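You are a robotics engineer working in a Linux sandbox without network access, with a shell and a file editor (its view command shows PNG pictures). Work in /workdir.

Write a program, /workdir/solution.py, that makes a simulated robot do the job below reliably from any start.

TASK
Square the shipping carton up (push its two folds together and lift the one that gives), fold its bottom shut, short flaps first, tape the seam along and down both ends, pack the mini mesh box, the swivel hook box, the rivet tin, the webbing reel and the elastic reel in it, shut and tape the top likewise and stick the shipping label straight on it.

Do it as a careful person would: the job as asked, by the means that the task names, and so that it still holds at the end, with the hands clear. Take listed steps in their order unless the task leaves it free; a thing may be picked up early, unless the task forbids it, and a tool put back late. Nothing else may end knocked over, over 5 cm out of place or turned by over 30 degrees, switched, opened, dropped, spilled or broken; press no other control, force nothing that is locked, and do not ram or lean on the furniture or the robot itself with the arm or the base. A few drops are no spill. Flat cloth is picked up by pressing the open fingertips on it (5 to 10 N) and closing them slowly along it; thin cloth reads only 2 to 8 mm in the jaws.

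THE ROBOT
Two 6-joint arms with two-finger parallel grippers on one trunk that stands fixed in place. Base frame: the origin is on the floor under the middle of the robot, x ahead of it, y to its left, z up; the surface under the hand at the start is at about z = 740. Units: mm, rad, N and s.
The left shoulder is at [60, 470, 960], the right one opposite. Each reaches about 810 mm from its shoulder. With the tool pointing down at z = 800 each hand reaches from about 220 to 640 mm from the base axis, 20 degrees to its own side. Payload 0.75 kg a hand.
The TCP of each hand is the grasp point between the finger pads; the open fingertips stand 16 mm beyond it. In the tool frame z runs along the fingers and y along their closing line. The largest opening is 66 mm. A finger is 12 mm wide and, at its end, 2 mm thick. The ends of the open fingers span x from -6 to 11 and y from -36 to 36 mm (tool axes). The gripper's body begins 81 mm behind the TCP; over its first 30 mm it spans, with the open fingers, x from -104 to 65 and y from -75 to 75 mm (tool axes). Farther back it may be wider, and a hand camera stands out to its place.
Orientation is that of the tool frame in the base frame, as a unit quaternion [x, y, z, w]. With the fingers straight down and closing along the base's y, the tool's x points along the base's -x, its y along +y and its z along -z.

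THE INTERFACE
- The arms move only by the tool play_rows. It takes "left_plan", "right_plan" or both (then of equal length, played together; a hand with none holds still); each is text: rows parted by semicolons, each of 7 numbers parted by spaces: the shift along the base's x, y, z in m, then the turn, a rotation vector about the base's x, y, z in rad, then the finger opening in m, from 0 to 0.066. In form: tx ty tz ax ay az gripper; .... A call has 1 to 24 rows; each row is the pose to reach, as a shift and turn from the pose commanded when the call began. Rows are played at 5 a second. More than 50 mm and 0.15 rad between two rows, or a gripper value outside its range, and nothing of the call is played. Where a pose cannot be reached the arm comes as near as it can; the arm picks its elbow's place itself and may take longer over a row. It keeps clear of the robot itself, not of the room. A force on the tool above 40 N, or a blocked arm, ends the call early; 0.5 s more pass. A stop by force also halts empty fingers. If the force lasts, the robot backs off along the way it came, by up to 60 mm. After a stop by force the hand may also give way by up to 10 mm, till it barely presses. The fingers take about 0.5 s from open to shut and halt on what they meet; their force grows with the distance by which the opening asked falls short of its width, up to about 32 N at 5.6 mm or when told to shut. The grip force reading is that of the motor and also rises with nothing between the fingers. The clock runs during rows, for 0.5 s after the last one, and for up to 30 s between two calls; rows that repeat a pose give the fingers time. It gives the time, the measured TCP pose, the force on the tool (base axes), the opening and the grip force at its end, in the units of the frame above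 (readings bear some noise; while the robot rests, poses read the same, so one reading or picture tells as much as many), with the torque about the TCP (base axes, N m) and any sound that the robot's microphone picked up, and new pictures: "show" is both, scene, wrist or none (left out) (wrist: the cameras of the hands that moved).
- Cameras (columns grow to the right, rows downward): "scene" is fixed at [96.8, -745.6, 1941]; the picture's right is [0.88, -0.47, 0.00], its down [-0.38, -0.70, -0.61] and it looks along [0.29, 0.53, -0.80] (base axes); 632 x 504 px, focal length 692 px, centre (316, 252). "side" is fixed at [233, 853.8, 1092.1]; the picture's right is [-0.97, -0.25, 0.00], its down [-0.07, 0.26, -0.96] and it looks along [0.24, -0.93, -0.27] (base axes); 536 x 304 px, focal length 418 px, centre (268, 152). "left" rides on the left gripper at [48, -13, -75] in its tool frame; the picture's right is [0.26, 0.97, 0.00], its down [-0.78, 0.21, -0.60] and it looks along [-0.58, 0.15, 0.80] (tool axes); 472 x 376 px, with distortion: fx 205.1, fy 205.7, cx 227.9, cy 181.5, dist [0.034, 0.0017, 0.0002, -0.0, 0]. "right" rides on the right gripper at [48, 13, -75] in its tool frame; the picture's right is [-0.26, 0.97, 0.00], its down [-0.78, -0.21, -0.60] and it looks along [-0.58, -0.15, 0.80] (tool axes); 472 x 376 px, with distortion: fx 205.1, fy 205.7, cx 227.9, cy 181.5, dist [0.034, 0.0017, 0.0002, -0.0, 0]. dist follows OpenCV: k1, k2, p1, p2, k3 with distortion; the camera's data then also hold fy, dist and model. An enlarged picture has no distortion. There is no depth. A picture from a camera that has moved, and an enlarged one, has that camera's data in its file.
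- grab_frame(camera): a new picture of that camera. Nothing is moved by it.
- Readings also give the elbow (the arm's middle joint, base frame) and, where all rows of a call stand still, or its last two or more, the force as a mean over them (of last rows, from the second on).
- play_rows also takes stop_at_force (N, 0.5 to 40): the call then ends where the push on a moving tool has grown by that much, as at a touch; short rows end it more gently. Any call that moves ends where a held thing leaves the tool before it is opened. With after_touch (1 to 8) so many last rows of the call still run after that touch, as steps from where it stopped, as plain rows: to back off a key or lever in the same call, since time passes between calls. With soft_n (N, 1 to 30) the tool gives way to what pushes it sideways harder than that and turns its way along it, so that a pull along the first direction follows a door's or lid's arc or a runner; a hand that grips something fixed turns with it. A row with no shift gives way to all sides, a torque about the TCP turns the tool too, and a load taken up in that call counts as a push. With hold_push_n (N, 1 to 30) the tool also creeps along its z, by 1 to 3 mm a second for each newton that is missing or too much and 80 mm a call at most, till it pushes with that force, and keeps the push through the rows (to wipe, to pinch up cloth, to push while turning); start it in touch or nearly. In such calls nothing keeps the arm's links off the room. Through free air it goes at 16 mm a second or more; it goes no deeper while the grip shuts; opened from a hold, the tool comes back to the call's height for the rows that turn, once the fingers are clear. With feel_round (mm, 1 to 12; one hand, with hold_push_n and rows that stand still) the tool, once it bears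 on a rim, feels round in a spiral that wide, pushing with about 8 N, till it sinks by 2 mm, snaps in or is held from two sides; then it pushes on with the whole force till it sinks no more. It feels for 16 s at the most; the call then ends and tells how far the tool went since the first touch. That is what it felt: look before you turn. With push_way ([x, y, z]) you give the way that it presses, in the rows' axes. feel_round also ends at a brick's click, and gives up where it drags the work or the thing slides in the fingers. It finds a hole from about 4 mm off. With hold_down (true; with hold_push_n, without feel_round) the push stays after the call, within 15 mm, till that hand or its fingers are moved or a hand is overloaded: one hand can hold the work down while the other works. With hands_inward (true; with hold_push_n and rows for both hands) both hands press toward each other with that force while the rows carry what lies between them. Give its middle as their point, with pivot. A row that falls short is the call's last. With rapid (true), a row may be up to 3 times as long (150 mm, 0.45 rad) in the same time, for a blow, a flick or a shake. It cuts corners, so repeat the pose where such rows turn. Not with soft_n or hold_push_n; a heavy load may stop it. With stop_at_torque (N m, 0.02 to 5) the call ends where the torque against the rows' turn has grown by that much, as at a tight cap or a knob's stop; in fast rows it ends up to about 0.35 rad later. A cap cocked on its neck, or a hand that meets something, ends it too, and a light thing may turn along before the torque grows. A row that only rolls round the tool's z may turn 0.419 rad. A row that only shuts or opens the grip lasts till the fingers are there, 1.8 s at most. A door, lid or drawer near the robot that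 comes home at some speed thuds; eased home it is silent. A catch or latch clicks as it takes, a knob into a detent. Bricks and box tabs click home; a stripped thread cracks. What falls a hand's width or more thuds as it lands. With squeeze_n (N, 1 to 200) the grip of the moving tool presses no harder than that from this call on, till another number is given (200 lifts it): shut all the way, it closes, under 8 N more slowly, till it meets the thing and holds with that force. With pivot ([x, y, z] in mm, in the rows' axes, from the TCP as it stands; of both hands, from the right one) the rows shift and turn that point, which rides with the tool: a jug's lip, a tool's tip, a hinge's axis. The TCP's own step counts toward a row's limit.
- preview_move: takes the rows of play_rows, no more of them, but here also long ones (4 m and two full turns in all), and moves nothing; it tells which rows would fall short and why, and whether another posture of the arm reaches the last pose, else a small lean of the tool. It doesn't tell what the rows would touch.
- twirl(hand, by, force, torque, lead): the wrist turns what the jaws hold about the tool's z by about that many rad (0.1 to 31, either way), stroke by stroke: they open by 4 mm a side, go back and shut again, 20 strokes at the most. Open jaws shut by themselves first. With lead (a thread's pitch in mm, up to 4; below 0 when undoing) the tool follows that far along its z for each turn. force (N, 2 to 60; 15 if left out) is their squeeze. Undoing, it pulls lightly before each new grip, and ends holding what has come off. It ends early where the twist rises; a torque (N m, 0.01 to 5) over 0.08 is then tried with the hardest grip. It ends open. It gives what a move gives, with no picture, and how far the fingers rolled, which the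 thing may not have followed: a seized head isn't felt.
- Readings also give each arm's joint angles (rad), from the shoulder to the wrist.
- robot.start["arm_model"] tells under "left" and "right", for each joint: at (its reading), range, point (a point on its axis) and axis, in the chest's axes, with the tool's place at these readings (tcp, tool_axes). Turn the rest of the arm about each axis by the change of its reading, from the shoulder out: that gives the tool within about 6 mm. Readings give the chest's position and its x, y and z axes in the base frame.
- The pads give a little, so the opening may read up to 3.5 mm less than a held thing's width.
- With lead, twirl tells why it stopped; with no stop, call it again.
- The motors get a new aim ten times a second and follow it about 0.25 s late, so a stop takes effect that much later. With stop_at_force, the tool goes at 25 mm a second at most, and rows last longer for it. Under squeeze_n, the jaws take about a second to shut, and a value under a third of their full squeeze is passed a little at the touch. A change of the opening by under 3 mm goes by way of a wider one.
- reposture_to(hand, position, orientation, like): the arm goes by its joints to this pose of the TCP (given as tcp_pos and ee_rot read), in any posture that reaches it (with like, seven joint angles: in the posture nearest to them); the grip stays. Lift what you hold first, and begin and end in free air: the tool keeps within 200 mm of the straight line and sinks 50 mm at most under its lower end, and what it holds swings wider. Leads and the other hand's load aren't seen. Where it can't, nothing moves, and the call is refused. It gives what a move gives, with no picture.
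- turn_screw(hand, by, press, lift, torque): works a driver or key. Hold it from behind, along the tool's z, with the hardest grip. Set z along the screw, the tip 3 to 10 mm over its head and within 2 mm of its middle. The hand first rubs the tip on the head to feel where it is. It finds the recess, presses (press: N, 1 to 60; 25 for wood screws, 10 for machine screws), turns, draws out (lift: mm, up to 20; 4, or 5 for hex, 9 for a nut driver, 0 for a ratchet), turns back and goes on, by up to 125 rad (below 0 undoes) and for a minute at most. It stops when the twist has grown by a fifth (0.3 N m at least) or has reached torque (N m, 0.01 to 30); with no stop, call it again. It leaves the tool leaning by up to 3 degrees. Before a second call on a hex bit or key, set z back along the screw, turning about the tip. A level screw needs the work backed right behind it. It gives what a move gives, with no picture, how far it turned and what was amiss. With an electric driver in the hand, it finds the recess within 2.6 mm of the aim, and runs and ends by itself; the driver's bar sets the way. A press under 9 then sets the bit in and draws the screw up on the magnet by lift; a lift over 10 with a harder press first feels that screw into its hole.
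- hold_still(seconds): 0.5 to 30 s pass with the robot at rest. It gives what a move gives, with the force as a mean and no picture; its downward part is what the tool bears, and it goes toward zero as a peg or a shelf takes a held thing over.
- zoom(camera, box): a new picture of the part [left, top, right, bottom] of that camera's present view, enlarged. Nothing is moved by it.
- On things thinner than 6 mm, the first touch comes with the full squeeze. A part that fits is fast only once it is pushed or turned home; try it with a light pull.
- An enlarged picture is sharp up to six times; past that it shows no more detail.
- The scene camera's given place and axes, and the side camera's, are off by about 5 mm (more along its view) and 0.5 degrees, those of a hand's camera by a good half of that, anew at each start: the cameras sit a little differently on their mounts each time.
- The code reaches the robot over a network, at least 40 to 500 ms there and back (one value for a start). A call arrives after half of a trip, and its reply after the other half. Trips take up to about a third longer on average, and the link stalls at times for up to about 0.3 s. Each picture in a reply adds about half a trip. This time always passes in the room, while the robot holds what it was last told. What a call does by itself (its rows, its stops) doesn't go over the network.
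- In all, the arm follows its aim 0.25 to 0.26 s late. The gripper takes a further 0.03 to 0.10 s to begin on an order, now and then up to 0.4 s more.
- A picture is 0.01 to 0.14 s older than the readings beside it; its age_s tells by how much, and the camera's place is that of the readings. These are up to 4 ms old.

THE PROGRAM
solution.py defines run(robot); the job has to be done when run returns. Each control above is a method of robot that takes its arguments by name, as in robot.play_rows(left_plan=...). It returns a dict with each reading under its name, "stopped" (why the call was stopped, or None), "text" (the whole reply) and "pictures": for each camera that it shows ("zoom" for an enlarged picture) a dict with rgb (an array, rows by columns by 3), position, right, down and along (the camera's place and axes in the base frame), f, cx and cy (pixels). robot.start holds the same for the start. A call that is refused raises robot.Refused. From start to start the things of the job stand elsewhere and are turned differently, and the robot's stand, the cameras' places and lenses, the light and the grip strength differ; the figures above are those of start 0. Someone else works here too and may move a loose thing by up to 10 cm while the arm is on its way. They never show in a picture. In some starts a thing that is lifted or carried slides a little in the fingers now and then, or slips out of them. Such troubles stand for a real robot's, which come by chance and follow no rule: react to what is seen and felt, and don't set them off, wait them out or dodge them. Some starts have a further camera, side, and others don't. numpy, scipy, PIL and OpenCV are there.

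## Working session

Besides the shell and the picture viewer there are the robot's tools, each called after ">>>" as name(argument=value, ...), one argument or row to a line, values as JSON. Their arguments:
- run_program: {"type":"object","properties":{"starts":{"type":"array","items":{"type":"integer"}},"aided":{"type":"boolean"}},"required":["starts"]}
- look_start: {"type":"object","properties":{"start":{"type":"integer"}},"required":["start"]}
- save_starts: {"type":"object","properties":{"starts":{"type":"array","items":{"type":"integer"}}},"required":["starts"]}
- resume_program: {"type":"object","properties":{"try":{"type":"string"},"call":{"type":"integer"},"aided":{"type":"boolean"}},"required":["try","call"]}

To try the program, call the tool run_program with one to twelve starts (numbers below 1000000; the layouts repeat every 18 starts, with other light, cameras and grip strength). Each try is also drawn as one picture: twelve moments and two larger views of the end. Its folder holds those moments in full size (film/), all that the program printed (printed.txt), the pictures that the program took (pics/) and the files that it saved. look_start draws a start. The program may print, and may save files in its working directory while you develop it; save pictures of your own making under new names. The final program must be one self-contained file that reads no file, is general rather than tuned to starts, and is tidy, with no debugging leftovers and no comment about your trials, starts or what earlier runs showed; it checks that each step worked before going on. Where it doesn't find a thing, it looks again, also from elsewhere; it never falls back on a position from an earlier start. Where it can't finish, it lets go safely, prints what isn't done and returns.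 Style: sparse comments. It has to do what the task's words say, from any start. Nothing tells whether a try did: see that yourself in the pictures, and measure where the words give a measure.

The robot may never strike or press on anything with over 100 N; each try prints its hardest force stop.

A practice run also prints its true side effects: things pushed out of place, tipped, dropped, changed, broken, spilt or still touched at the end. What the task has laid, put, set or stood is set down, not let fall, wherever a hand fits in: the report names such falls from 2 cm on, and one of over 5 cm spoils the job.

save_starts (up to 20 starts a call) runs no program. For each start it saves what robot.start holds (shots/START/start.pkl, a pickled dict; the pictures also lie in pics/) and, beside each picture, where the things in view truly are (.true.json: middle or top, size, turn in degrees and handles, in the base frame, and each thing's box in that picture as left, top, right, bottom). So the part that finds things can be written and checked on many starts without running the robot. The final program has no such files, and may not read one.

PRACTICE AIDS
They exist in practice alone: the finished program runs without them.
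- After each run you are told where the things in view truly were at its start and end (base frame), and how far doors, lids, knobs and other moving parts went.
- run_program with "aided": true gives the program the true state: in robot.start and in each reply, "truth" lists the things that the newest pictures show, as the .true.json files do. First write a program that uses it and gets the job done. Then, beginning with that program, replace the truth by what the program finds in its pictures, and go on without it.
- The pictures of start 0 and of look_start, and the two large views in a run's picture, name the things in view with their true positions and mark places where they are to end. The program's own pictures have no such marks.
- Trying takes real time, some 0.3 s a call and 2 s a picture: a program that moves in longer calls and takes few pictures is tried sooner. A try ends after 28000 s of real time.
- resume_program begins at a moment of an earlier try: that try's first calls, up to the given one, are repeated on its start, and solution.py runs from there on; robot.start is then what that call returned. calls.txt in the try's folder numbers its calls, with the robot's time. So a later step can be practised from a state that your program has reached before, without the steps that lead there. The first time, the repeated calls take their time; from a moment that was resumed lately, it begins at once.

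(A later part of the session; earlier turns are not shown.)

```bash
cd /workdir && cat src/a_geom.py src/b_motion.py
```

```text
"""Squares a flat carton, tapes its bottom, packs it, tapes its top and labels it."""
import itertools

import cv2
import numpy as np
from scipy.optimize import least_squares
from scipy.spatial import cKDTree
from scipy.spatial.transform import Rotation

TABLE = 740.
X, Y, Z = np.eye(3)
TIP = np.array([3., 0, 16])
rad, deg = np.radians, np.degrees
norm, inv = np.linalg.norm, np.linalg.inv


class Failed(Exception):
    pass


# ---------------------------------------------------------------- geometry

def unit(v):
    return np.asarray(v, float) / norm(v)


def rot(v):
    return Rotation.from_rotvec(v).as_matrix()


def rotvec(R):
    return Rotation.from_matrix(R[:3, :3]).as_rotvec()


def Rx(a):
    c, s = np.cos(a), np.sin(a)
    return np.array([[1, 0, 0], [0, c, -s], [0, s, c]])


def Ry(a):
    c, s = np.cos(a), np.sin(a)
    return np.array([[c, 0, s], [0, 1, 0], [-s, 0, c]])


def Rz(a):
    c, s = np.cos(a), np.sin(a)
    return np.array([[c, -s, 0], [s, c, 0], [0, 0, 1]])


def wrap(a, period=2 * np.pi):
    return (a + period / 2) % period - period / 2


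def pose(p=(0, 0, 0), R=np.eye(3)):
    T = np.eye(4)
    T[:3, :3], T[:3, 3] = R, p
    return T


def flat(x, y, yaw, z=TABLE):
    return pose([x, y, z], Rz(yaw))


def heading(T):
    return np.arctan2(T[1, 0], T[0, 0])


def apply(T, P):
    return np.asarray(P, float) @ T[:3, :3].T + T[:3, 3]


def frame(z, y):
    z = unit(z)
    x = unit(np.cross(y, z))
    return np.column_stack([x, np.cross(z, x), z])


def lean(tilt, azimuth):
    """The downward direction, tilted toward an azimuth (degrees)."""
    return Rz(rad(azimuth)) @ Ry(-rad(tilt)) @ -Z


def camera_pose(picture):
    return pose(picture['position'], np.column_stack([picture[k] for k in ('right', 'down', 'along')]))


def tips(p, R):
    """Tool pose with the point between the fingertips at p."""
    return pose(np.asarray(p, float) - R @ TIP, R)


def touch(p, normal, along, closing):
    """Tool pose whose shut fingertips touch a surface at p."""
    R, normal = frame(along, closing), unit(normal)
    return tips(p + normal * (np.abs(normal @ R) @ [5, 2, 0]), R)


def shift(T, d):
    return pose(T[:3, 3] + d, T[:3, :3])


def up(T, z):
    return shift(T, Z * z)


def back(T, d):
    return shift(T, -d * T[:3, 2])


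def apart(A, B):
    return norm(B[:3, 3] - A[:3, 3]), norm(rotvec(B[:3, :3] @ A[:3, :3].T))


def blend(A, B, t):
    return pose(A[:3, 3] + t * (B[:3, 3] - A[:3, 3]), rot(t * rotvec(B[:3, :3] @ A[:3, :3].T)) @ A[:3, :3])


def lattice(low, high, gap=30):
    axes = [np.linspace(a, b, 2 + int((b - a) / gap)) for a, b in zip(low, high)]
    return np.stack(np.meshgrid(*axes), -1).reshape(-1, 3)


# ---------------------------------------------------------------- kinematics

SIDE, OTHER = {'left': 1, 'right': -1}, {'left': 'right', 'right': 'left'}
LIMITS = np.array([[-3.05, 3.05], [-1.815, 1.22], [0.035, 3.107], [-3.05, 3.05], [-1.83, 2.2], [-3.05, 3.05]])
UPPER, FORE, HAND, CRANK = 305.9, 300., 200., 0.1974


def shoulder(h):
    return np.array([60, 470 * SIDE[h], 960.])


def links(h, q):
    """Elbow, wrist and tool pose at the joint angles q."""
    s = -SIDE[h]
    A = Rz(s * q[0])
    elbow = shoulder(h) + A @ Ry(q[1] + CRANK)[:, 2] * UPPER
    B = A @ Ry(q[1] + q[2])
    wrist = elbow + B[:, 2] * FORE
    R = B @ Rz(s * q[3]) @ Ry(q[4]) @ Rz(s * q[5])
    return elbow, wrist, pose(wrist + R[:, 2] * HAND, R)


def fk(h, q):
    return links(h, q)[2]


def ik(h, T, near=(0, 0, 0, 0, 1, 0)):
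    s = -SIDE[h]
    d = T[:3, 3] - T[:3, 2] * HAND - shoulder(h)
    n = norm(d)
    if not 60 < n < UPPER + FORE - 1:
        return None
    turn, lean = np.arctan2(d[1], d[0]), np.arctan2(np.hypot(d[0], d[1]), d[2])
    a = lean - np.arccos((UPPER ** 2 + n * n - FORE ** 2) / (2 * UPPER * n))
    f = lean + np.arccos((FORE ** 2 + n * n - UPPER ** 2) / (2 * FORE * n))
    M = (Rz(turn) @ Ry(f)).T @ T[:3, :3]
    both = [np.array([s * turn, a - CRANK, f - a + CRANK, s * np.arctan2(k * M[1, 2], k * M[0, 2]),
                      k * np.arccos(np.clip(M[2, 2], -1, 1)), s * np.arctan2(k * M[2, 1], -k * M[2, 0])]) for k in (1, -1)]
    return min(both, key=lambda q: np.abs(q - near)[3:5].sum())


def stretch(h, T):
    return norm(back(T, HAND)[:3, 3] - shoulder(h))


def ease(h, q):
    """How far a posture is from the joint limits, full stretch and a straight wrist (rad)."""
    if q is None:
        return -1.
    return min((q - LIMITS[:, 0]).min(), (LIMITS[:, 1] - q).min(), q[2] - CRANK - .2, abs(q[4]) - .15)


def trace(h, q, poses):
    """The last posture and the least ease on the straight way through these poses."""
    worst, last = 9., fk(h, q)
    for T in poses:
        d, a = apart(last, T)
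        n = int(max(d / 30, a / .12)) + 1
        for i in range(n):
            nxt = ik(h, blend(last, T, (i + 1) / n), q)
            if nxt is None or np.abs(nxt - q).max() > 1:
                return q, -1.
            q, worst = nxt, min(worst, ease(h, nxt))
        last = T
    return q, worst


def postures(h, poses):
    """Both wrist postures to begin this path in, each with the least ease along the path."""
    q = ik(h, poses[0])
    if q is None:
        return []
    return [(p, trace(h, p, poses)[1]) for p in (q, np.r_[q[:3], wrap(q[3] + np.pi), -q[4], wrap(q[5] + np.pi)])]


def comfort(h, poses):
    return max([e for q, e in postures(h, poses)], default=-1.)


def easiest(h, paths):
    """The first of these paths that the arm follows with ease, or else the least awkward one."""
    return max(paths, key=lambda path: min(comfort(h, path), .25) - max(0, max(stretch(h, T) for T in path) - 565) / 100)


def jacobian(h, q):
    """Shift (mm) and turn of the TCP for each joint's turn."""
    T = fk(h, q)
    moved = [fk(h, q + 1e-5 * e) for e in np.eye(6)]
    return np.array([np.r_[M[:3, 3] - T[:3, 3], rotvec(M @ inv(T))] for M in moved]).T / 1e-5


# ---------------------------------------------------------------- motion

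FINGER = np.array([(x, y, 16 - d) for d, *xs, t in ((0, -2, 8, 3), (25, -10, 14, 12), (50, -19, 21, 22), (70, -26, 27, 26))
                   for x in xs for y in (d / 14, t)], float)
PALM_PARTS = [lattice([-20, -76, -97], [20, 76, -71]), lattice([-35, -25, -200], [35, 25, -110]),
              lattice([-110, -26, -139], [-60, 26, -99]), lattice([46, -23, -87], [66, 23, -67])]
PALM = np.vstack(PALM_PARTS)
ROOM = dict(table=(pose([600, 0, 0]), [900, 1500, TABLE]), platform=(pose([-330, 0, 0]), [500, 900, 833]),
            leaflet=(pose([900, 0, 0]), [230, 300, 860]), leaflet_top=(pose([950, 0, 0]), [220, 300, 1020]))


def clearance(P, box):
    T, half = box
    return (np.abs((P - T[:3, 3]) @ T[:3, :3]) - half).max(1).min()


def friction(h, q):
    """How far each joint trails its command (rad)."""
    reach = norm((links(h, q)[1] - shoulder(h))[:2])
    return np.array([2.2, 1 + .029 * reach, 7, 3.5, 3.2, 2.4]) / 1000


def gravity(h, q):
    """How far each joint's load by the arm's weight is from a usual one (N m)."""
    elbow, wrist, T = links(h, q)
    out, hand = Rz(-SIDE[h] * q[0]) @ X, apply(T, [-12, 0, -110])
    swing = np.cross(hand - wrist, -9 * Z)
    fore = (9 * hand + 3.5 * wrist - 12.5 * elbow) @ out
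    pitch = T[:3, :3] @ Rz(SIDE[h] * q[5]) @ Y
    return np.array([0, fore + 21 * (elbow - shoulder(h)) @ out - 7000, fore - 3500,
                     -SIDE[h] * swing @ unit(wrist - elbow), swing @ pitch, 0]) / 1000


def give(h, q, force, at):
    """How far each joint yields while this point of the tool frame exerts the force (rad)."""
    if not np.any(force):
        return np.zeros(6)
    wrench = np.r_[force, np.cross(fk(h, q)[:3, :3] @ at, force)]
    return jacobian(h, q).T @ wrench / np.array([70, 250, 220, 55, 60, 10]) / 1000


def raised(h, q, z):
    """The posture with the tool this much higher, and drawn in where it would not reach."""
    T = up(fk(h, q), z)
    arm = back(T, HAND)[:3, 3] - shoulder(h)
    p = ik(h, shift(T, -unit(arm * [1, 1, 0]) * 1.2 * max(norm(arm) - 565, 0)), q)
    return p if ease(h, p) > 0 and np.abs(p - q).max() < 1.2 else None


def joined(stops):
    """Postures in small steps through these; the wrist passes its straight position with the forearm unrolled."""
    way = [stops[0]]
    for q in stops[1:]:
        p, legs = way[-1], [q]
        if p[4] * q[4] < 0:
            legs = [p + t * (q - p) for t in (.4, .6)] + legs
            for leg, side in zip(legs, (p, q)):
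                leg[3:] = 0, .35 * np.sign(side[4]), np.clip(leg[3] + leg[5], -3, 3)
            legs[1][5] = legs[0][5]
        for leg in legs:
            d = leg - way[-1]
            way += list(np.linspace(way[-1], leg, 2 + int(max(np.abs(d).max() / .13, np.abs(d[:3]).max() / .06)))[1:])
    return np.array(way)


class Arms:
    """Moves the hands by absolute poses and makes up for the joints' friction."""

    def __init__(self, robot):
        self.robot, self.last = robot, robot.start
        self.mount = {h: inv(fk(h, self.reading(h))) @ camera_pose(robot.start['pictures'][h]) for h in SIDE}
        self.grip = {h: min(66., self.width(h)) for h in SIDE}
        self.load, self.held, self.cmd, self.goal, self.drag, self.force = {}, {}, {}, {}, {}, {}
        self.obstacles = dict(ROOM)
        for h in SIDE:
            self.carry(h)
        self.rest()

    def carry(self, h, weight=0., middle=(0, 0, 0), nose=(0, 0, 16), shape=np.zeros((0, 3))):
        """Notes what the hand holds: its weight, its middle, the point that it presses with and its shape (tool frame)."""
        self.load[h], self.held[h] = (weight, middle, nose), shape

    def sag(self, h, q, force=0):
        weight, middle, nose = self.load[h]
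        return give(h, q, weight * Z, middle) + give(h, q, force, nose)

    def rest(self, hands=SIDE):
        for h in hands:
            self.cmd[h], self.goal[h] = fk(h, self.reading(h)), self.tcp(h)
            self.drag[h], self.force[h] = np.zeros(6), np.zeros(3)

    def error(self, h, q):
        """How far the joints truly stand from their readings."""
        return np.zeros(6)

    def reading(self, h):
        return np.delete(self.last[h + '_joint angles'], 2)

    def q(self, h):
        return self.reading(h) + self.error(h, self.reading(h))

    def tcp(self, h):
        return fk(h, self.q(h))

    def width(self, h):
        return self.last[h + '_grip_width']

    def lag(self, h):
        return self.tcp(h)[:3, 3] - self.goal[h][:3, 3]

    def play(self, rows, grips, **options):
        fine, last, pace = [], self.cmd, 3 if options.get('rapid') else 1
        for row in rows:
            n = 1 + int(max(max(d / 48, a / .145) for d, a in (apart(last[h], T) for h, T in row.items())) / pace)
            fine += [{h: blend(last[h], T, (i + 1) / n) for h, T in row.items()} for i in range(n)]
            last = row
        for part in np.array_split(fine, (len(fine) + 23) // 24):
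            plans = {h + '_plan': ';'.join(' '.join('%.5f' % v for v in np.r_[
                (row[h][:3, 3] - self.cmd[h][:3, 3]) / 1000, rotvec(row[h] @ inv(self.cmd[h])), grips[h] / 1000])
                for row in part) for h in grips}
            self.last = self.robot.play_rows(**plans, **options)
            self.grip.update(grips)
            if self.last['stopped']:
                self.rest()
                return False
            self.cmd = {**self.cmd, **part[-1]}
        return True

    def move(self, left=None, right=None, gl=None, gr=None, fl=None, fr=None, step=40., turn=.13, hold=0, press=(),
             **options):
        """Goes through the poses given for each hand, with opening gl, gr and exerting the force fl, fr.
        The hands named in press are meant to end short of their poses."""
        paths, grips, forces = {}, {}, {}
        for h, T, g, f in (('left', left, gl, fl), ('right', right, gr, fr)):
            if T is not None or g is not None or f is not None:
                paths[h] = T if isinstance(T, list) else [self.goal[h] if T is None else T]
                grips[h] = self.grip[h] if g is None else g
                forces[h] = f if isinstance(f, list) else [self.force[h] if f is None else f * np.ones(3)]
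        before = {h: self.reading(h) for h in paths}
        last = {h: (self.goal[h], self.force[h]) for h in paths}
        q = {h: ik(h, self.goal[h], before[h]) for h in paths}
        q = {h: before[h] if q[h] is None else q[h] for h in paths}
        drag, rows = dict(self.drag), []
        for k in range(max(map(len, [*paths.values(), *forces.values()]))):
            nxt = {h: (paths[h][min(k, len(paths[h]) - 1)], forces[h][min(k, len(forces[h]) - 1)]) for h in paths}
            n = 1 + int(max(max(*np.divide(apart(last[h][0], nxt[h][0]), [step, turn]), norm(nxt[h][1] - last[h][1]) / 3)
                            for h in paths) - 1e-3)
            for t in np.arange(1, n + 1) / n:
                row = {}
                for h in paths:
                    new = ik(h, blend(last[h][0], nxt[h][0], t), q[h])
                    if new is None or np.abs(new - q[h]).max() > 2 or (new < LIMITS[:, 0]).any() or (new > LIMITS[:, 1]).any():
                        raise Failed('the %s hand cannot reach %s' % (h, nxt[h][0][:3, 3].round()))
                    drag[h] = np.clip(drag[h] + (new - q[h]) / .002, -1, 1)
                    load = self.sag(h, new, last[h][1] + t * (nxt[h][1] - last[h][1]))
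                    q[h], row[h] = new, fk(h, new - self.error(h, new) + drag[h] * friction(h, new) + load)
                rows.append(row)
            last = nxt
        if not self.play(rows + rows[-1:] * hold, grips, **options):
            return False
        self.drag = drag
        for h in paths:
            self.goal[h], self.force[h] = last[h]
            if h not in press and ('hold_push_n' in options or not self.force[h].any()):
                self.anchor(h, before[h])
        return True

    def go(self, h, path=None, grip=None, force=None, **options):
        return self.move(**{h: path, 'g' + h[0]: grip, 'f' + h[0]: force}, **options)

    def anchor(self, h, before):
        """Takes the commanded pose anew from the readings, as relative moves drift."""
        q = self.reading(h)
        band, sag, aim = friction(h, q), self.sag(h, q, self.force[h]), ik(h, self.cmd[h], q)
        drag = self.drag[h] if aim is None else np.clip((aim - sag - q) / band, -1, 1)
        slid = (np.abs(self.drag[h]) == 1) & (np.abs(q - before) > .004)
        self.drag[h] = np.where(slid, self.drag[h], drag)
        self.cmd[h], self.goal[h] = fk(h, q + self.drag[h] * band + sag), self.tcp(h)

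    def settle(self, left=None, right=None, tol=1.8, tries=3, **options):
        for _ in range(tries):
            off = {h: T for h, T in (('left', left), ('right', right))
                   if T is not None and np.any(np.array(apart(T, self.tcp(h))) > [tol, .02])}
            if not off or not self.move(**off, **options):
                break

    def body(self, h, q):
        """Points on the hand, what it holds and the forearm."""
        elbow, wrist, T = links(h, q)
        fingers = np.vstack([(FINGER + Y * self.grip[h] / 2) * [1, s, 1] for s in (1, -1)])
        arm = np.linspace(elbow, wrist, 8)[:, None] + 28 * np.vstack([np.eye(3), -np.eye(3)])
        return np.vstack([apply(T, np.vstack([PALM, fingers, self.held[h]])), *arm])

    def room(self, h, q, other):
        P = self.body(h, q)
        return min(other.query(P, distance_upper_bound=60)[0].min() - 12, *(clearance(P, box) for box in self.obstacles.values()))

    def route(self, h, ends):
        """The shortest way to one of these postures that keeps clear of everything."""
        q0, other = self.q(h), cKDTree(self.body(OTHER[h], self.q(OTHER[h])))
        ways = []
        for q1 in ends:
            lifts = [[[]] + [[p] for p in (raised(h, q, z) for z in (50, 110, 190)) if p is not None] for q in (q0, q1)]
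            vias = [[]] + [[np.r_[arm, (q0[3:] + q1[3:]) / 2]] for arm in ([.2, 0, 1.5], [.7, 0, 1.4], [.2, -.5, 2.1])]
            ways += [joined([q0, *a, *via, *b, q1]) for a in lifts[0] for b in lifts[1] for via in vias]
        best, most = None, -np.inf
        for way in sorted(ways, key=lambda w: np.abs(np.diff(w, axis=0) * [3, 3, 3, 1, 1, .5]).sum()):
            rooms = [min(self.room(h, q, other), 25) for q in way[[0, -1]]]
            least = 0.
            for i in np.argsort(np.arange(len(way)) % 4, kind='stable'):
                need = min(25, rooms[0] + 6 * max(i - 1, 0), rooms[1] + 6 * max(len(way) - 2 - i, 0))
                least = min(least, self.room(h, way[i], other) - need)
                if least <= most:
                    break
            if least > most:
                best, most = way, least
            if most > -3:
                break
        if most < -20:
            raise Failed('the %s hand finds no free way' % h)
        return best

    def swing(self, h, T, then=(), grip=None):
        """Goes through free air to a pose, in a posture from which the poses in then can be followed."""
        if grip is not None and grip != self.grip[h]:
            self.go(h, grip=grip)
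        options = postures(h, [T, *then])
        best = max([e for q, e in options], default=-1)
        if best < 0:
            raise Failed('the %s hand cannot reach %s' % (h, T[:3, 3].round()))
        for _ in range(3):
            way = self.route(h, [q for q, e in options if e >= min(best, .1)])
            if self.follow(h, way[1:]):
                return
        raise Failed('the %s hand is held up on its way' % h)

    def follow(self, h, way):
        """Goes through these postures; where the wrist is almost straight, by its joints."""
        for straight, part in itertools.groupby(way, lambda q: abs(q[4]) < .36):
            part = list(part)
            if not straight:
                self.move(**{h: [fk(h, q) for q in part]}, step=48, turn=.14)
            elif not all(self.reposture(h, q) for q in part[::-8][::-1]):
                self.move(**{h: [fk(h, q) for q in part[::-3][::-1]]}, step=140, turn=.42, rapid=True)
            if self.last['stopped'] or np.abs(self.q(h) - part[-1]).max() > .3:
                self.rest([h])
                return False
        return True

    def reposture(self, h, q):
        q = q - self.error(h, q)
        try:
            self.last = self.robot.reposture_to(hand=h, position=fk(h, q)[:3, 3].tolist(), like=np.insert(q, 2, 0).tolist(),
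                                                orientation=Rotation.from_matrix(fk(h, q)[:3, :3]).as_quat().tolist())
        except self.robot.Refused:
            return False
        self.rest([h])
        return True

    def viewpoint(self, h, target, azimuth, elevation, distance, twist=0):
        """A free pose from which the hand's camera looks at the target about as asked (degrees)."""
        aim = self.mount[h][:3, :3] @ unit([0, -.3, 1])
        level = inv(frame(aim, Y))
        radial = deg(np.arctan2(*(target - shoulder(h))[1::-1]))
        other = cKDTree(self.body(OTHER[h], self.q(OTHER[h])))
        changes = itertools.product((0, .25, .5, .75, 1), (0, -10, 10, -20, 20, -30), (1, 1.15, .87, 1.3), (1, .5, 0))
        for k, e, d, t in sorted(changes, key=lambda c: 60 * c[0] + abs(c[1]) + 80 * abs(c[2] - 1) + 30 * (1 - c[3])):
            a = azimuth + k * wrap(radial - azimuth, 360)
            ray = lean(90 - elevation - e, a)
            R = rot(ray * rad(twist * t)) @ frame(ray, Rz(rad(a)) @ Y) @ level
            T = pose(target - ray * distance * d - R @ self.mount[h][:3, 3], R)
            for q, room in postures(h, [T]):
                if room > .15 and abs(q[3]) < 2 and stretch(h, T) < 570 and self.room(h, q, other) > 25:
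                    return T
        raise Failed('the %s hand finds no place to look from' % h)
```

```bash
cd /workdir && cat src/c_shapes.py src/e_find.py src/z_run.py
```

```text
# ---------------------------------------------------------------- what the things look like

COLOURS = dict(white=((.1, 9), (-.1, .12), (-.1, .15)), blue=((-9, 9), (-9, -.1), (-9, -.2)),
               orange=((-9, 9), (.25, 9), (.05, 9)), dark=((-9, -.5), (-.2, .15), (-.2, .15)),
               grey=((-1, .2), (-.15, .06), (-.15, .06)), card=((-.5, .5), (.18, .35), (.23, .4)))
FAINT = 99


def cut(a, b, n):
    p = a + np.arange(n + 1)[:, None] / n * (b - a)
    return np.stack([p[:-1], p[1:]], 1)


def line(*points, gap=15):
    """The way through these points, cut into short edges."""
    return np.vstack([cut(a, b, 1 + int(norm(b - a) / gap)) for a, b in itertools.pairwise(np.array(points, float))])


def oblong(length, width, z, gap=15, trim=2):
    x, y = length / 2, width / 2
    return np.vstack([line([trim - x, s * y, z], [x - trim, s * y, z], gap=gap) for s in (1, -1)] +
                     [line([s * x, trim - y, z], [s * x, y - trim, z], gap=gap) for s in (1, -1)])


def circle(r, z, x=0, y=0, n=16, arc=(0, 360)):
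    a = rad(np.linspace(*arc, n + 1))
    return line(*np.c_[x + r * 1.013 * np.cos(a), y + r * 1.013 * np.sin(a), z + 0 * a], gap=99)


class Shape:
    """Edges, panels that hide them, spots of a known colour, and how far the edges may be off (mm)."""

    def __init__(self, edges, spots={}, panels=(), slack=.6):
        self.edges, self.panels = np.vstack(edges), panels
        self.slack = np.concatenate([s + np.zeros(len(e)) for e, s in zip(edges, slack if isinstance(slack, list) else
                                                                          itertools.repeat(slack))])
        self.spots = {colour: np.reshape(P, (-1, 3)) for colour, P in spots.items()}

    def moved(self, T):
        return Shape([apply(T, self.edges)], {colour: apply(T, P) for colour, P in self.spots.items()},
                     [(apply(T, p), T[:3, :3] @ a, T[:3, :3] @ b) for p, a, b in self.panels], self.slack)


def steady(shape):
    return lambda: shape


def merged(shapes):
    spots = {}
    for shape in shapes:
        for colour, P in shape.spots.items():
            spots.setdefault(colour, []).extend(P)
    return Shape([shape.edges for shape in shapes], spots, slack=[shape.slack for shape in shapes])


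def carton(shear, left, near, right, far, below):
    """The carton on end, from the middle between its upper short creases. The flaps' angles count inward."""
    side = np.array([np.sin(shear), np.cos(shear), 0])
    corners = [a * 120 * X + b * 85 * side for a, b in ((-1, 1), (-1, -1), (1, -1), (1, 1), (-1, 1))]
    edges, slack, panels = [], [], []
    for i, upper in enumerate((left, near, right, far)):
        along = unit(corners[i + 1] - corners[i])
        out, half = np.cross(along, Z), 46 + 4 * (i % 2)
        a, b = corners[i] + 2 * out - 46 * Z, corners[i + 1] + 2 * out - 46 * Z
        panels.append((a - half * Z, b - a, 2 * half * Z))
        edges.append(cut(a + out - 3 * along - 44 * Z, a + out - 3 * along + 44 * Z, 4))
        slack.append(2)
        for s, angle in ((1, upper), (-1, below)):
            p, q = a + s * half * Z + 2 * along, b + s * half * Z - 2 * along
            flap = 85 * (s * np.cos(angle) * Z - np.sin(angle) * out)
            panels.append((p, q - p, flap))
            edges += [cut(p + flap, q + flap, 8), cut(p, p + flap, 3), cut(q, q + flap, 3), cut(p, q, 8)]
            slack += [2, 2, 2, 2 if abs(angle) > .4 else FAINT]
    return Shape(edges, panels=panels, slack=slack)


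def tube(angle):
    """The carton lying on a long wall, from that wall's middle."""
    return carton(np.pi / 2 - angle, 0, 0, 0, 0, 0).moved(
        pose([85 * np.cos(angle), -46, 4 + 85 * np.sin(angle)], Rx(np.pi / 2)))


def flat_carton():
    edges = [line([-121, -128, 7], [-121, 128, 7], gap=25), line([291, -130, 12], [291, 130, 12], gap=25)]
    for s in (1, -1):
        edges += [line([-115, s * 132, 8], [42, s * 132, 14], gap=25), line([55, s * 136, 14], [285, s * 136, 14], gap=25)]
        edges += [line([u, s * 52, 14], [u, s * 128, 14], gap=20) for u in (46, 50.5)]
    return Shape(edges, dict(card=lattice([-105, -120, 12], [275, 120, 12], 100)[::2]), slack=1.5)


def gun_front():
    """The tape gun as it shows from ahead, from the place where it is held."""
    edges = [line([x, y, -z], [x, y, z], gap=6) for x, y, z in ((12.3, -2, 21), (-152, 29, 21), (-170, 36, 12))]
    for z in (24.5, -24.5):
        edges += [circle(53.8, z, -106.8, 58.5, 9, (200, 350)), line([-11, -6, z], [-40, 48, z]), line([-11, -9, z], [9, -9, z])]
    middle = np.vstack([circle(53.8, 0, -106.8, 58.5, 4, (222, 330))[:, 0], [[-20, 11, 0], [2, -12, 0], [7, -10, 0]]])
    return Shape(edges, dict(orange=np.vstack([middle + 17 * Z, middle - 17 * Z]), blue=[[-176, 24, 8], [-176, 24, -8]]),
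                 slack=[1, 3, 3, .6, .6, .6, 1.5, 1.5, 1.5]).moved(inv(HANDLE))


HANDLE = pose([-205, 35, 0])
KIT = {'mini mesh box': (0, 90), 'swivel hook box': (-45, 5), 'rivet tin': (57, 5), 'webbing reel': (-50, -82),
       'elastic reel': (50, -82)}
SHAPES = {
    'flat carton': steady(flat_carton()), 'tube': tube, 'carton': carton, 'held gun': steady(gun_front()),
    'mini mesh box': steady(Shape([oblong(150, 52, 36)], dict(blue=oblong(140, 44, 36, 40).mean(1)))),
    'swivel hook box': steady(Shape([oblong(75, 48, 26)], dict(white=oblong(63, 38, 26, 25).mean(1)))),
    'rivet tin': steady(Shape([circle(26, 24)], dict(orange=circle(16, 24, n=6)[:, 0]))),
    'webbing reel': steady(Shape([circle(28, 30)], dict(white=circle(21, 30, n=8)[:, 0]))),
    'elastic reel': steady(Shape([circle(26, 42)], dict(white=circle(19, 42, n=8)[:, 0]))),
    'tray': steady(Shape([oblong(220, 270, 12, 30, 15)], dict(grey=oblong(200, 250, 4, 80).mean(1)), slack=2)),
    'fingers': steady(Shape([line(*np.multiply(ends, [1, s, 1]), gap=6) for s in (1, -1) for ends in (
        ([-.4, 33.2, 16], [7.4, 33.2, 16]), ([-2, 33.3, 14], [-11.3, 35.6, -16]), ([8.9, 36.4, 14], [15.5, 47.3, -16]))], slack=.1)),
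    'label': steady(Shape([oblong(114, 76, 0)], dict(white=oblong(106, 68, 0, 30).mean(1)), slack=1)),
    'gun': steady(Shape([circle(53.8, 25, -106.8, 58.5, 20), circle(37, 25, -106.8, 58.5), circle(12.3, 25, n=8),
                         line([-285, 24, 16], [-175, 24, 16], gap=25), line([-285, 43, 16], [-175, 43, 16], gap=25)],
                        dict(blue=[[-107, 35, 25], [-107, 82, 25], [-200, 33, 17], [-240, 33, 17], [-280, 33, 17]],
                             orange=circle(46, 25, -106.8, 58.5, 8)[:, 0], dark=[0, 0, 25]), slack=[.6, .6, 1, 3, 3])),
}
SHAPES['kit'] = steady(merged([SHAPES['tray']()] + [SHAPES[n]().moved(pose([*p, 4])) for n, p in KIT.items()]))
SWEEPS = {'tube': [(6, rad(np.arange(30, 130, 2)))],
          'carton': [(6, rad(np.arange(-14, 15, 2)))] + [(i, rad(np.arange(-60, 98, 3))) for i in (8, 10, 7, 9)],
          'held gun': [(4, rad(np.arange(-20, 20, .5))), (0, np.arange(-24, 40, 2)), (2, np.arange(-8, 9)),
                       (4, rad(np.arange(-20, 20, .5)))]}


# ---------------------------------------------------------------- finding things

LOOSE = [30, 30, 0, 0, 0, 10]
LOOKS = [(0, 70, 400, 0), (-55, 55, 350, 30), (55, 55, 350, -30), (0, 50, 450, 0)]


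class Finder(Eyes):
    """Chooses where to look from, and keeps the things found as obstacles."""

    def look(self, h, target, *how):
        T = self.viewpoint(h, target, *how)
        self.swing(h, T)
        self.go(h, T, 66, hold=1)
        return self.view(h)

    def park(self, h):
        self.swing(h, pose([350, 340 * SIDE[h], 1010], frame(-Z, Y)))

    def middle(self, name):
        return self.shape(name).edges.mean((0, 1))

    def mind(self, name):
        T = self.place(name)
        P = apply(inv(T), self.shape(name).edges.reshape(-1, 3))
        low, high = np.r_[P.min(0)[:2], TABLE - T[2, 3]], P.max(0)
        self.obstacles[name] = T @ pose((low + high) / 2), (high - low) / 2 + (23 if name == 'label' else 3)

    def find(self, name, views, span=130, turn=45, spread=LOOSE, least=.5, bias=lambda places: 0):
        """Takes the thing's place anew from these views, within span (mm) and turn (degrees) of the last."""
        T, extra = self.place(name), self.belief[name][6:]
        spread = [*spread, *[8] * len(extra)]
        self.expect(name, T, spread, extra)
        v = self.search(name, views, span, turn, bias) if span else self.belief[name]
        for index, values in SWEEPS.get(name, ()):
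            v = self.scan(name, views, v, index, values)
        self.expect(name, self.place(name, v), spread, v[6:])
        if self.attempt([name], views, least):
            if span:
                self.mind(name)
            return True
        self.expect(name, T, spread, extra)
        return False

    def seek(self, name, h, looks=LOOKS, **options):
        """Finds the thing, looking from one place after another."""
        for how in looks:
            if self.find(name, [self.look(h, self.middle(name), *how)], **options):
                return
        raise Failed('the %s is not to be seen' % name)

    def discover(self, name, h, guess, span, turn, closeups):
        """Finds a thing for the first time, and trusts it once other views agree."""
        for how in [(-10 * SIDE[h], 70, 440, 0), *LOOKS[1:]]:
            self.expect(name, guess, LOOSE)
            if self.find(name, [self.look(h, guess[:3, 3], *how)], span, turn):
                agreed = [self.locate(name, [self.look(hand, self.middle(name), *near)], 40, 8) for hand, near in closeups]
                if 2 * sum(map(bool, agreed)) >= len(agreed):
                    return self.mind(name)
        raise Failed('the %s is not to be seen' % name)

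    def approach(self, name, paths, **options):
        """Brings the open hands to the first poses of paths(the thing's pose), and makes sure that it is still there."""
        for _ in range(4):
            before, ways = self.place(name), paths(self.place(name))
            for h, way in ways.items():
                self.swing(h, way[0], way[1:])
            self.move(**{h: way[0] for h, way in ways.items()}, **{'g' + h[0]: 66 for h in ways}, hold=1)
            if not self.find(name, [self.view(h) for h in ways], **options):
                self.seek(name, next(iter(ways)), **options)
            elif np.all(np.array(apart(before, self.place(name))) < [15, .15]):
                return paths(self.place(name))
        raise Failed('the %s does not stay in its place' % name)

    def feel(self, poses, depth=7):
        """Lowers the hands onto what lies at these poses; gives how much higher it is."""
        self.move(**{h: up(T, 12) for h, T in poses.items()}, step=15)
        self.settle(**{h: up(T, 12) for h, T in poses.items()})
        self.move(**{h: up(T, -depth) for h, T in poses.items()}, step=6, press=poses)
        return {h: self.lag(h)[2] - depth for h in poses}


def run(robot):
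    job = Job(robot)
    steps = job.steps()
    for i, (what, step) in enumerate(steps):
        try:
            step()
        except (Failed, robot.Refused) as trouble:
            print('Stopped: %s. Not done: %s.' % (trouble, ', '.join(name for name, _ in steps[i:])))
            return
```

```bash
cd /workdir && cat src/d_sight.py
```

```text
# ---------------------------------------------------------------- sight

def sample(image, uv):
    points = uv.reshape(-1, 2).astype(np.float32)
    padded = np.pad(points, ((0, 512 - len(points) % 512), (0, 0))).reshape(-1, 512, 2)
    return cv2.remap(image, padded, None, cv2.INTER_LINEAR).reshape(-1, *image.shape[2:])[:len(points)].reshape(
        *uv.shape[:-1], *image.shape[2:])


def blur(image, sigma):
    return cv2.GaussianBlur(image, (0, 0), sigma)


def nudge(v):
    return pose(v[:3], rot(v[3:6]))


class View:
    """A picture with its edges and colours, and the part of it that the arms leave free."""

    def __init__(self, camera, picture, q=None):
        self.camera, self.q, self.pose, self.rgb = camera, q, camera_pose(picture), picture['rgb']
        self.f = np.array([picture['f'], picture.get('fy', picture['f'])])
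        self.centre = np.array([picture['cx'], picture['cy']]) - .5
        self.bend = picture.get('dist', [0, 0])[:2]
        self.free = np.ones(self.rgb.shape[:2], np.uint8)
        mixed = blur(self.rgb.astype(np.float32), .7) @ np.float32([[.3, 1, 0], [.5, -1, 1], [.2, 0, -1]])
        light = np.percentile(mixed[..., 0], 75)
        self.tones = np.dstack([np.log((mixed[..., 0] + 4) / light), mixed[..., 1:] / (mixed[..., :1] + 10)])
        scale = np.float32([1, 2, 2]) / (blur(mixed[..., 0], 12)[..., None] + .5 * light)
        self.gx, self.gy = [cv2.Sobel(mixed, -1, *d, scale=1 / 8) * scale for d in ((1, 0), (0, 1))]
        self.maps = {}

    def project(self, C, P):
        d = (P - C[:3, 3]) @ C[:3, :3]
        x = d[..., :2] / np.maximum(d[..., 2:], 1)
        r = np.minimum((x * x).sum(-1, keepdims=True), 4)
        return np.clip(x * (1 + r * (self.bend[0] + r * self.bend[1])) * self.f + self.centre, -5e3, 5e3)

    def cover(self, C, P, pad):
        P = P[(P - C[:3, 3]) @ C[:3, 2] > 5]
        if len(P):
            hull = cv2.convexHull(self.project(C, P).astype(np.int32))
            width = 2 * pad * self.f[0] / max(np.median((P - C[:3, 3]) @ C[:3, 2]), 30)
            cv2.fillConvexPoly(self.free, hull, 0)
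            cv2.polylines(self.free, [hull], True, 0, int(min(width, 200)) + 3)

    def look_up(self, maps, uv, layer=0):
        high = np.array(self.free.shape[::-1]) - 1
        u, v = np.moveaxis(np.clip(uv + .5, 0, high).astype(np.int32), -1, 0)
        return maps[layer, v, u]

    def masked(self, image):
        return np.pad((image * self.free)[1:-1, 1:-1], 1)

    def edge_maps(self, reach):
        """For eight directions, how much each pixel speaks for an edge within this many pixels."""
        if not self.maps.get(0):
            across = [norm(self.gx * np.float32(np.cos(a)) + self.gy * np.float32(np.sin(a)), axis=2)
                      for a in np.arange(8) * np.pi / 8]
            pure = [np.maximum(across[i] - .8 * across[i - 4], 0) for i in range(8)]
            self.maps[0] = [s * s / (s * s + .03 ** 2) * self.free for s in pure]
        if reach not in self.maps:
            disc = cv2.getStructuringElement(cv2.MORPH_ELLIPSE, (2 * reach - 1,) * 2)
            near = [blur(cv2.dilate(s, disc), .4 + .4 * reach) for s in self.maps[0]]
            self.maps[reach] = np.array([self.masked(s - .2 - .5 * blur(s, 12)) for s in near])
        return self.maps[reach]

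    def colour_map(self, colour):
        if colour not in self.maps:
            low, high = np.float32(COLOURS[colour]).T
            miss = np.maximum(np.maximum(low - self.tones, self.tones - high), 0) / np.float32([.15, .05, .05])
            self.maps[colour] = self.masked(blur(np.exp(-.5 * (miss * miss).sum(2)), 1) - .5)[None]
        return self.maps[colour]

    def visible(self, C, shape):
        """Which of the shape's edges none of its own panels hides."""
        rays = shape.edges.mean(1) - C[:3, 3]
        clear = (rays @ C[:3, 2] > 30) & (shape.slack < FAINT)
        for corner, a, b in shape.panels:
            u, v, w = (rays @ inv(np.array([a, b, np.cross(a, b)]))).T
            u0, v0, w0 = (C[:3, 3] - corner) @ inv(np.array([a, b, np.cross(a, b)]))
            t = -w0 / np.where(w == 0, 1e-12, w)
            inside = np.maximum(np.abs(u0 + t * u - .5), np.abs(v0 + t * v - .5)) < .5
            clear &= ~(inside & (t > 0) & ((1 - t) * norm(rays, axis=1) > 8))
        return clear

    def measure(self, C, edges, reach):
        """For each edge, the nearest line in the picture within reach (pixels): its normal, a point and its strength."""
        ends = self.project(C, edges)
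        along = ends[:, 1] - ends[:, 0]
        length = norm(along, axis=1) + 1e-6
        normal = along[:, ::-1] * [-1, 1] / length[:, None]
        offsets = np.arange(-reach - 2, reach + 2.01, .5)
        uv = (ends[:, 0, None, None] + np.linspace(.1, .9, 7)[:, None, None] * along[:, None, None]
              + offsets[:, None] * normal[:, None, None])
        n = normal[:, None, None, None].astype(np.float32)
        profile = norm((sample(self.gx, uv) * n[..., 0] + sample(self.gy, uv) * n[..., 1]).mean(1), axis=2)
        peak = np.pad((profile[:, 1:-1] >= profile[:, 2:]) & (profile[:, 1:-1] >= profile[:, :-2]), ((0, 0), (1, 1)))
        worth = peak * profile / (profile + .08) * np.exp(-.5 * (offsets / reach) ** 2)
        best = worth.argmax(1)
        strength = (profile * peak)[np.arange(len(best)), best]
        mass = np.maximum(profile - .65 * strength[:, None], 0) * (np.abs(offsets - offsets[best, None]) < 1.6) + 1e-9
        points = ends.mean(1) + (mass @ offsets / mass.sum(1))[:, None] * normal
        free = self.look_up(self.masked(1)[None], ends).all(1) & (length > 1.5)
        return normal, points, strength, free


class Belief:
    """A Gaussian over named blocks of numbers."""

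    def __init__(self):
        self.x, self.P, self.at = np.zeros(0), np.zeros((0, 0)), {}

    def __getitem__(self, name):
        return self.x[self.at[name]]

    def put(self, name, mean, spread):
        if name not in self.at:
            self.at[name] = len(self.x) + np.arange(len(spread))
            self.x, self.P = np.pad(self.x, (0, len(spread))), np.pad(self.P, (0, len(spread)))
        i = self.at[name]
        self.x[i], self.P[i], self.P[:, i] = mean, 0, 0
        self.P[i, i] = np.square(spread) + 1e-8


class Eyes(Arms):
    """Finds things by their edges, and with them the errors of the joints' readings and of the cameras' mounts."""

    def __init__(self, robot):
        self.belief, self.base = Belief(), {}
        self.fixed = [c for c in ('scene', 'side') if c in robot.start['pictures']]
        for h in SIDE:
            self.belief.put(h + ' joints', 0, rad([.7, .7, .8, 1.8, 1.8, 1.8, 0, .12, .15, .5, .5, 0]))
            self.belief.put(h, 0, [2, 2, 3.5, *rad([.2] * 3)])
        for camera in self.fixed:
            self.belief.put(camera, 0, [4, 4, 7, *rad([.4] * 3)])
        super().__init__(robot)

    def error(self, h, q):
        offset, softness = self.belief[h + ' joints'].reshape(2, 6)
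        return offset + softness * gravity(h, q)

    def expect(self, name, T, spread, extra=()):
        """Begins a thing anew, about this pose; spread: its shifts, its turns and its further numbers."""
        self.base[name] = T
        self.belief.put(name, np.r_[np.zeros(6), extra], np.r_[spread[:3], rad(spread[3:])])

    def place(self, name, v=None):
        return self.base[name] @ nudge(self.belief[name] if v is None else v)

    def shape(self, name, v=None):
        v = self.belief[name] if v is None else v
        return SHAPES[name](*v[6:]).moved(self.place(name, v))

    def eye(self, view, jitter=np.zeros(6)):
        C = view.pose @ nudge(self.belief[view.camera] + jitter)
        if view.q is None:
            return C
        return fk(view.camera, view.q + self.error(view.camera, view.q)) @ inv(fk(view.camera, view.q)) @ C

    def view(self, camera, picture=None):
        if picture is None:
            picture = self.robot.grab_frame(camera=camera)['pictures'][camera]
        view = View(camera, picture, self.reading(camera) if camera in SIDE else None)
        C = self.eye(view)
        for h in SIDE:
            elbow, wrist, T = links(h, self.q(h))
            for s in (1, -1):
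                view.cover(C, apply(T, (FINGER + Y * self.width(h) / 2) * [1, s, 1]), 3 if h == camera else 8)
            if h != camera:
                for part in PALM_PARTS:
                    view.cover(C, apply(T, part), 10)
                for a, b in itertools.pairwise([shoulder(h) - 100 * Z, shoulder(h), elbow, wrist]):
                    view.cover(C, np.linspace(a, b, 9), 50)
        return view

    def rate(self, name, views, v, moves, step):
        """How well the thing fits the views after each of these moves on the table (x, y, turn)."""
        shape, middle = self.shape(name, v), self.place(name, v)[:3, 3]
        turns = Rotation.from_rotvec(moves[:, 2:] * Z).as_matrix().astype(np.float32)
        total = np.zeros(len(moves))
        for view in views:
            C = self.eye(view)
            edges, count = shape.edges[view.visible(C, shape)][::1 + (step > 8)], len(shape.edges) / (1 + (step > 8))
            reach = int(np.clip(.6 * step * view.f[0] / norm(middle - C[:3, 3]) + .5, 1, 8))
            for i in np.array_split(np.arange(len(moves)), len(moves) // 4000 + 1):
                def seen(P):
                    return view.project(C, (P - middle) @ turns[i].transpose(0, 2, 1) + middle + moves[i, None] * [1, 1, 0])
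                a, b = seen(edges[:, 0]), seen(edges[:, 1])
                layer = np.round(np.arctan2(b[..., 0] - a[..., 0], a[..., 1] - b[..., 1]) * 8 / np.pi).astype(int) % 8
                total[i] += view.look_up(view.edge_maps(reach), (a + b) / 2, layer).sum(1) / count
                for colour, P in shape.spots.items():
                    total[i] += view.look_up(view.colour_map(colour), seen(P)).mean(1) / len(shape.spots)
        return total

    def search(self, name, views, span, turn, bias=lambda places: 0):
        """The thing's numbers where it fits best, within span (mm) and turn (degrees) of where it is expected."""
        v, place = self.belief[name], self.place(name)
        radius = norm(self.shape(name).edges[..., :2] - place[:2, 3], axis=2).mean()
        step = np.clip((span * span * max(rad(turn) * radius, 20)) ** (1 / 3) / 14, 3, 14)
        ranges = np.array([span, span, rad(turn)])
        cell = np.array([1, 1, 1 / radius]) * (ranges > 0)
        moves = np.array(list(itertools.product(*[np.linspace(-r, r, 1 + 2 * int(r / (step * c + 1e-9) + .7))
                                                  for r, c in zip(ranges, cell)])))
        while True:
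            worth = self.rate(name, views, v, moves, step) + bias(place[:2, 3] + moves[:, :2])
            moves = moves[np.argsort(-worth)[:int(12 * step)]]
            if step < 2.5:
                break
            step /= 2
            moves = np.unique((moves[:, None] + lattice([-1] * 3, [1] * 3, 2) * cell * step).reshape(-1, 3).round(4), axis=0)
        T = inv(self.base[name]) @ pose(place[:3, 3] + moves[0] * [1, 1, 0], Rz(moves[0, 2]) @ place[:3, :3])
        return np.r_[T[:3, 3], rotvec(T), v[6:]]

    def scan(self, name, views, v, index, values):
        """The thing's numbers with the value for one of them that fits best."""
        trials = [np.where(np.arange(len(v)) == index, value, v) for value in values]
        return max(trials, key=lambda w: self.rate(name, views, w, np.zeros((1, 3)), 4)[0]
                   - .02 * len(views) * min(abs(w - v)[index], .6) * (index > 6))

    def slopes(self, blocks, function):
        """The indices of these blocks' numbers and the function's slope along each."""
        index, x, now = np.concatenate([self.belief.at[b] for b in blocks]), self.belief.x, function()
        index, slopes = index[self.belief.P[index, index] > 2e-8], []
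        for i in index:
            x[i] += 1e-5
            slopes.append((function() - now) / 1e-5)
            x[i] -= 1e-5
        return index, np.array(slopes).reshape(-1, *now.shape)

    def fit(self, names, views, starts={}, reaches=(5, 3.5, 2.5, 1.5, 1.5)):
        """Corrects the belief by the things' edges; gives for each thing the share of them that was found."""
        belief = self.belief
        prior, firm = belief.x.copy(), inv(belief.P)
        for reach in reaches:
            shapes = {name: self.shape(name) for name in names}
            bends = {name: self.slopes([name], lambda: self.shape(name).edges.mean(1)) for name in names}
            rows = []
            for k, view in enumerate(views):
                C = self.eye(view, belief[k])
                index, sways = self.slopes([k, view.camera] + [view.camera + ' joints'] * (view.q is not None),
                                           lambda: self.eye(view, belief[k]) @ inv(C))
                for name, shape in shapes.items():
                    guess = self.shape(name, starts[view, name]) if (view, name) in starts else shape
                    normal, points, strength, use = view.measure(C, guess.edges, reach)
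                    use &= view.visible(C, guess)
                    P = shape.edges.mean(1)
                    at = view.project(C, P)
                    slope = np.stack([((view.project(C, P + e) - at) * normal).sum(1) for e in np.eye(3)], 1)
                    J = np.zeros((len(P), len(prior)))
                    J[:, index] = -np.einsum('kij,nj,ni->nk', sways[:, :3], np.c_[P, np.ones(len(P))], slope)
                    J[:, bends[name][0]] = np.einsum('kni,ni->nk', bends[name][1], slope)
                    noise = np.hypot(.5, shape.slack * norm(slope, axis=1))
                    table = np.c_[((points - at) * normal).sum(1), noise, strength, np.full(len(P), names.index(name)), J]
                    rows.append(table[use])
            rows, starts = np.vstack(rows), {}
            (miss, noise, strength, owner), J = rows[:, :4].T, rows[:, 4:]
            trust = weight = strength ** 2 / (strength ** 2 + .025 ** 2) / (2 * noise) ** 2
            for _ in range(5):
                H = firm + J.T @ (J * weight[:, None])
                change = np.linalg.solve(H, J.T @ (weight * miss) + firm @ (prior - belief.x))
                left = np.abs(miss - J @ change)
                weight = trust / (1 + (left / np.maximum(noise, reach / 3)) ** 2)
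            belief.x += change
        belief.P = inv(H)
        good = (left < 1.5 * noise) & (strength > .015)
        return {name: good[owner == i].sum() / ((owner == i).sum() + 2) for i, name in enumerate(names)}

    def attempt(self, names, views, least=.5, **options):
        """A fit that counts only where enough of the edges were found."""
        self.loosen(views)
        before = self.belief.x.copy(), self.belief.P.copy()
        shares = self.fit(names, views, **options)
        change = self.belief.x - before[0]
        if np.median(list(shares.values())) >= least and change @ np.linalg.solve(before[1], change) < 70:
            return shares
        self.belief.x, self.belief.P = before

    def loosen(self, views):
        for k, view in enumerate(views):
            self.belief.put(k, 0, np.array([.7, .7, .7, *rad([.15] * 3)]) * (view.q is not None))

    def sight_fingers(self, h, picture):
        """Takes the camera's seat on the hand from where the open fingers show."""
        view = View(h, picture)
        view.pose = self.mount[h]
        self.expect('fingers', np.eye(4), [0] * 6)
        return self.attempt(['fingers'], [view], .78, starts={(view, 'fingers'): self.search('fingers', [view], 9, 0)},
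                            reaches=(8, 6, 4, 3, 2, 1.5, 1.5))

    def locate(self, name, views, span, turn, least=.5):
        """Searches the thing in each view by itself and fits it."""
        return self.attempt([name], views, least, starts={(v, name): self.search(name, [v], span, turn) for v in views})
```

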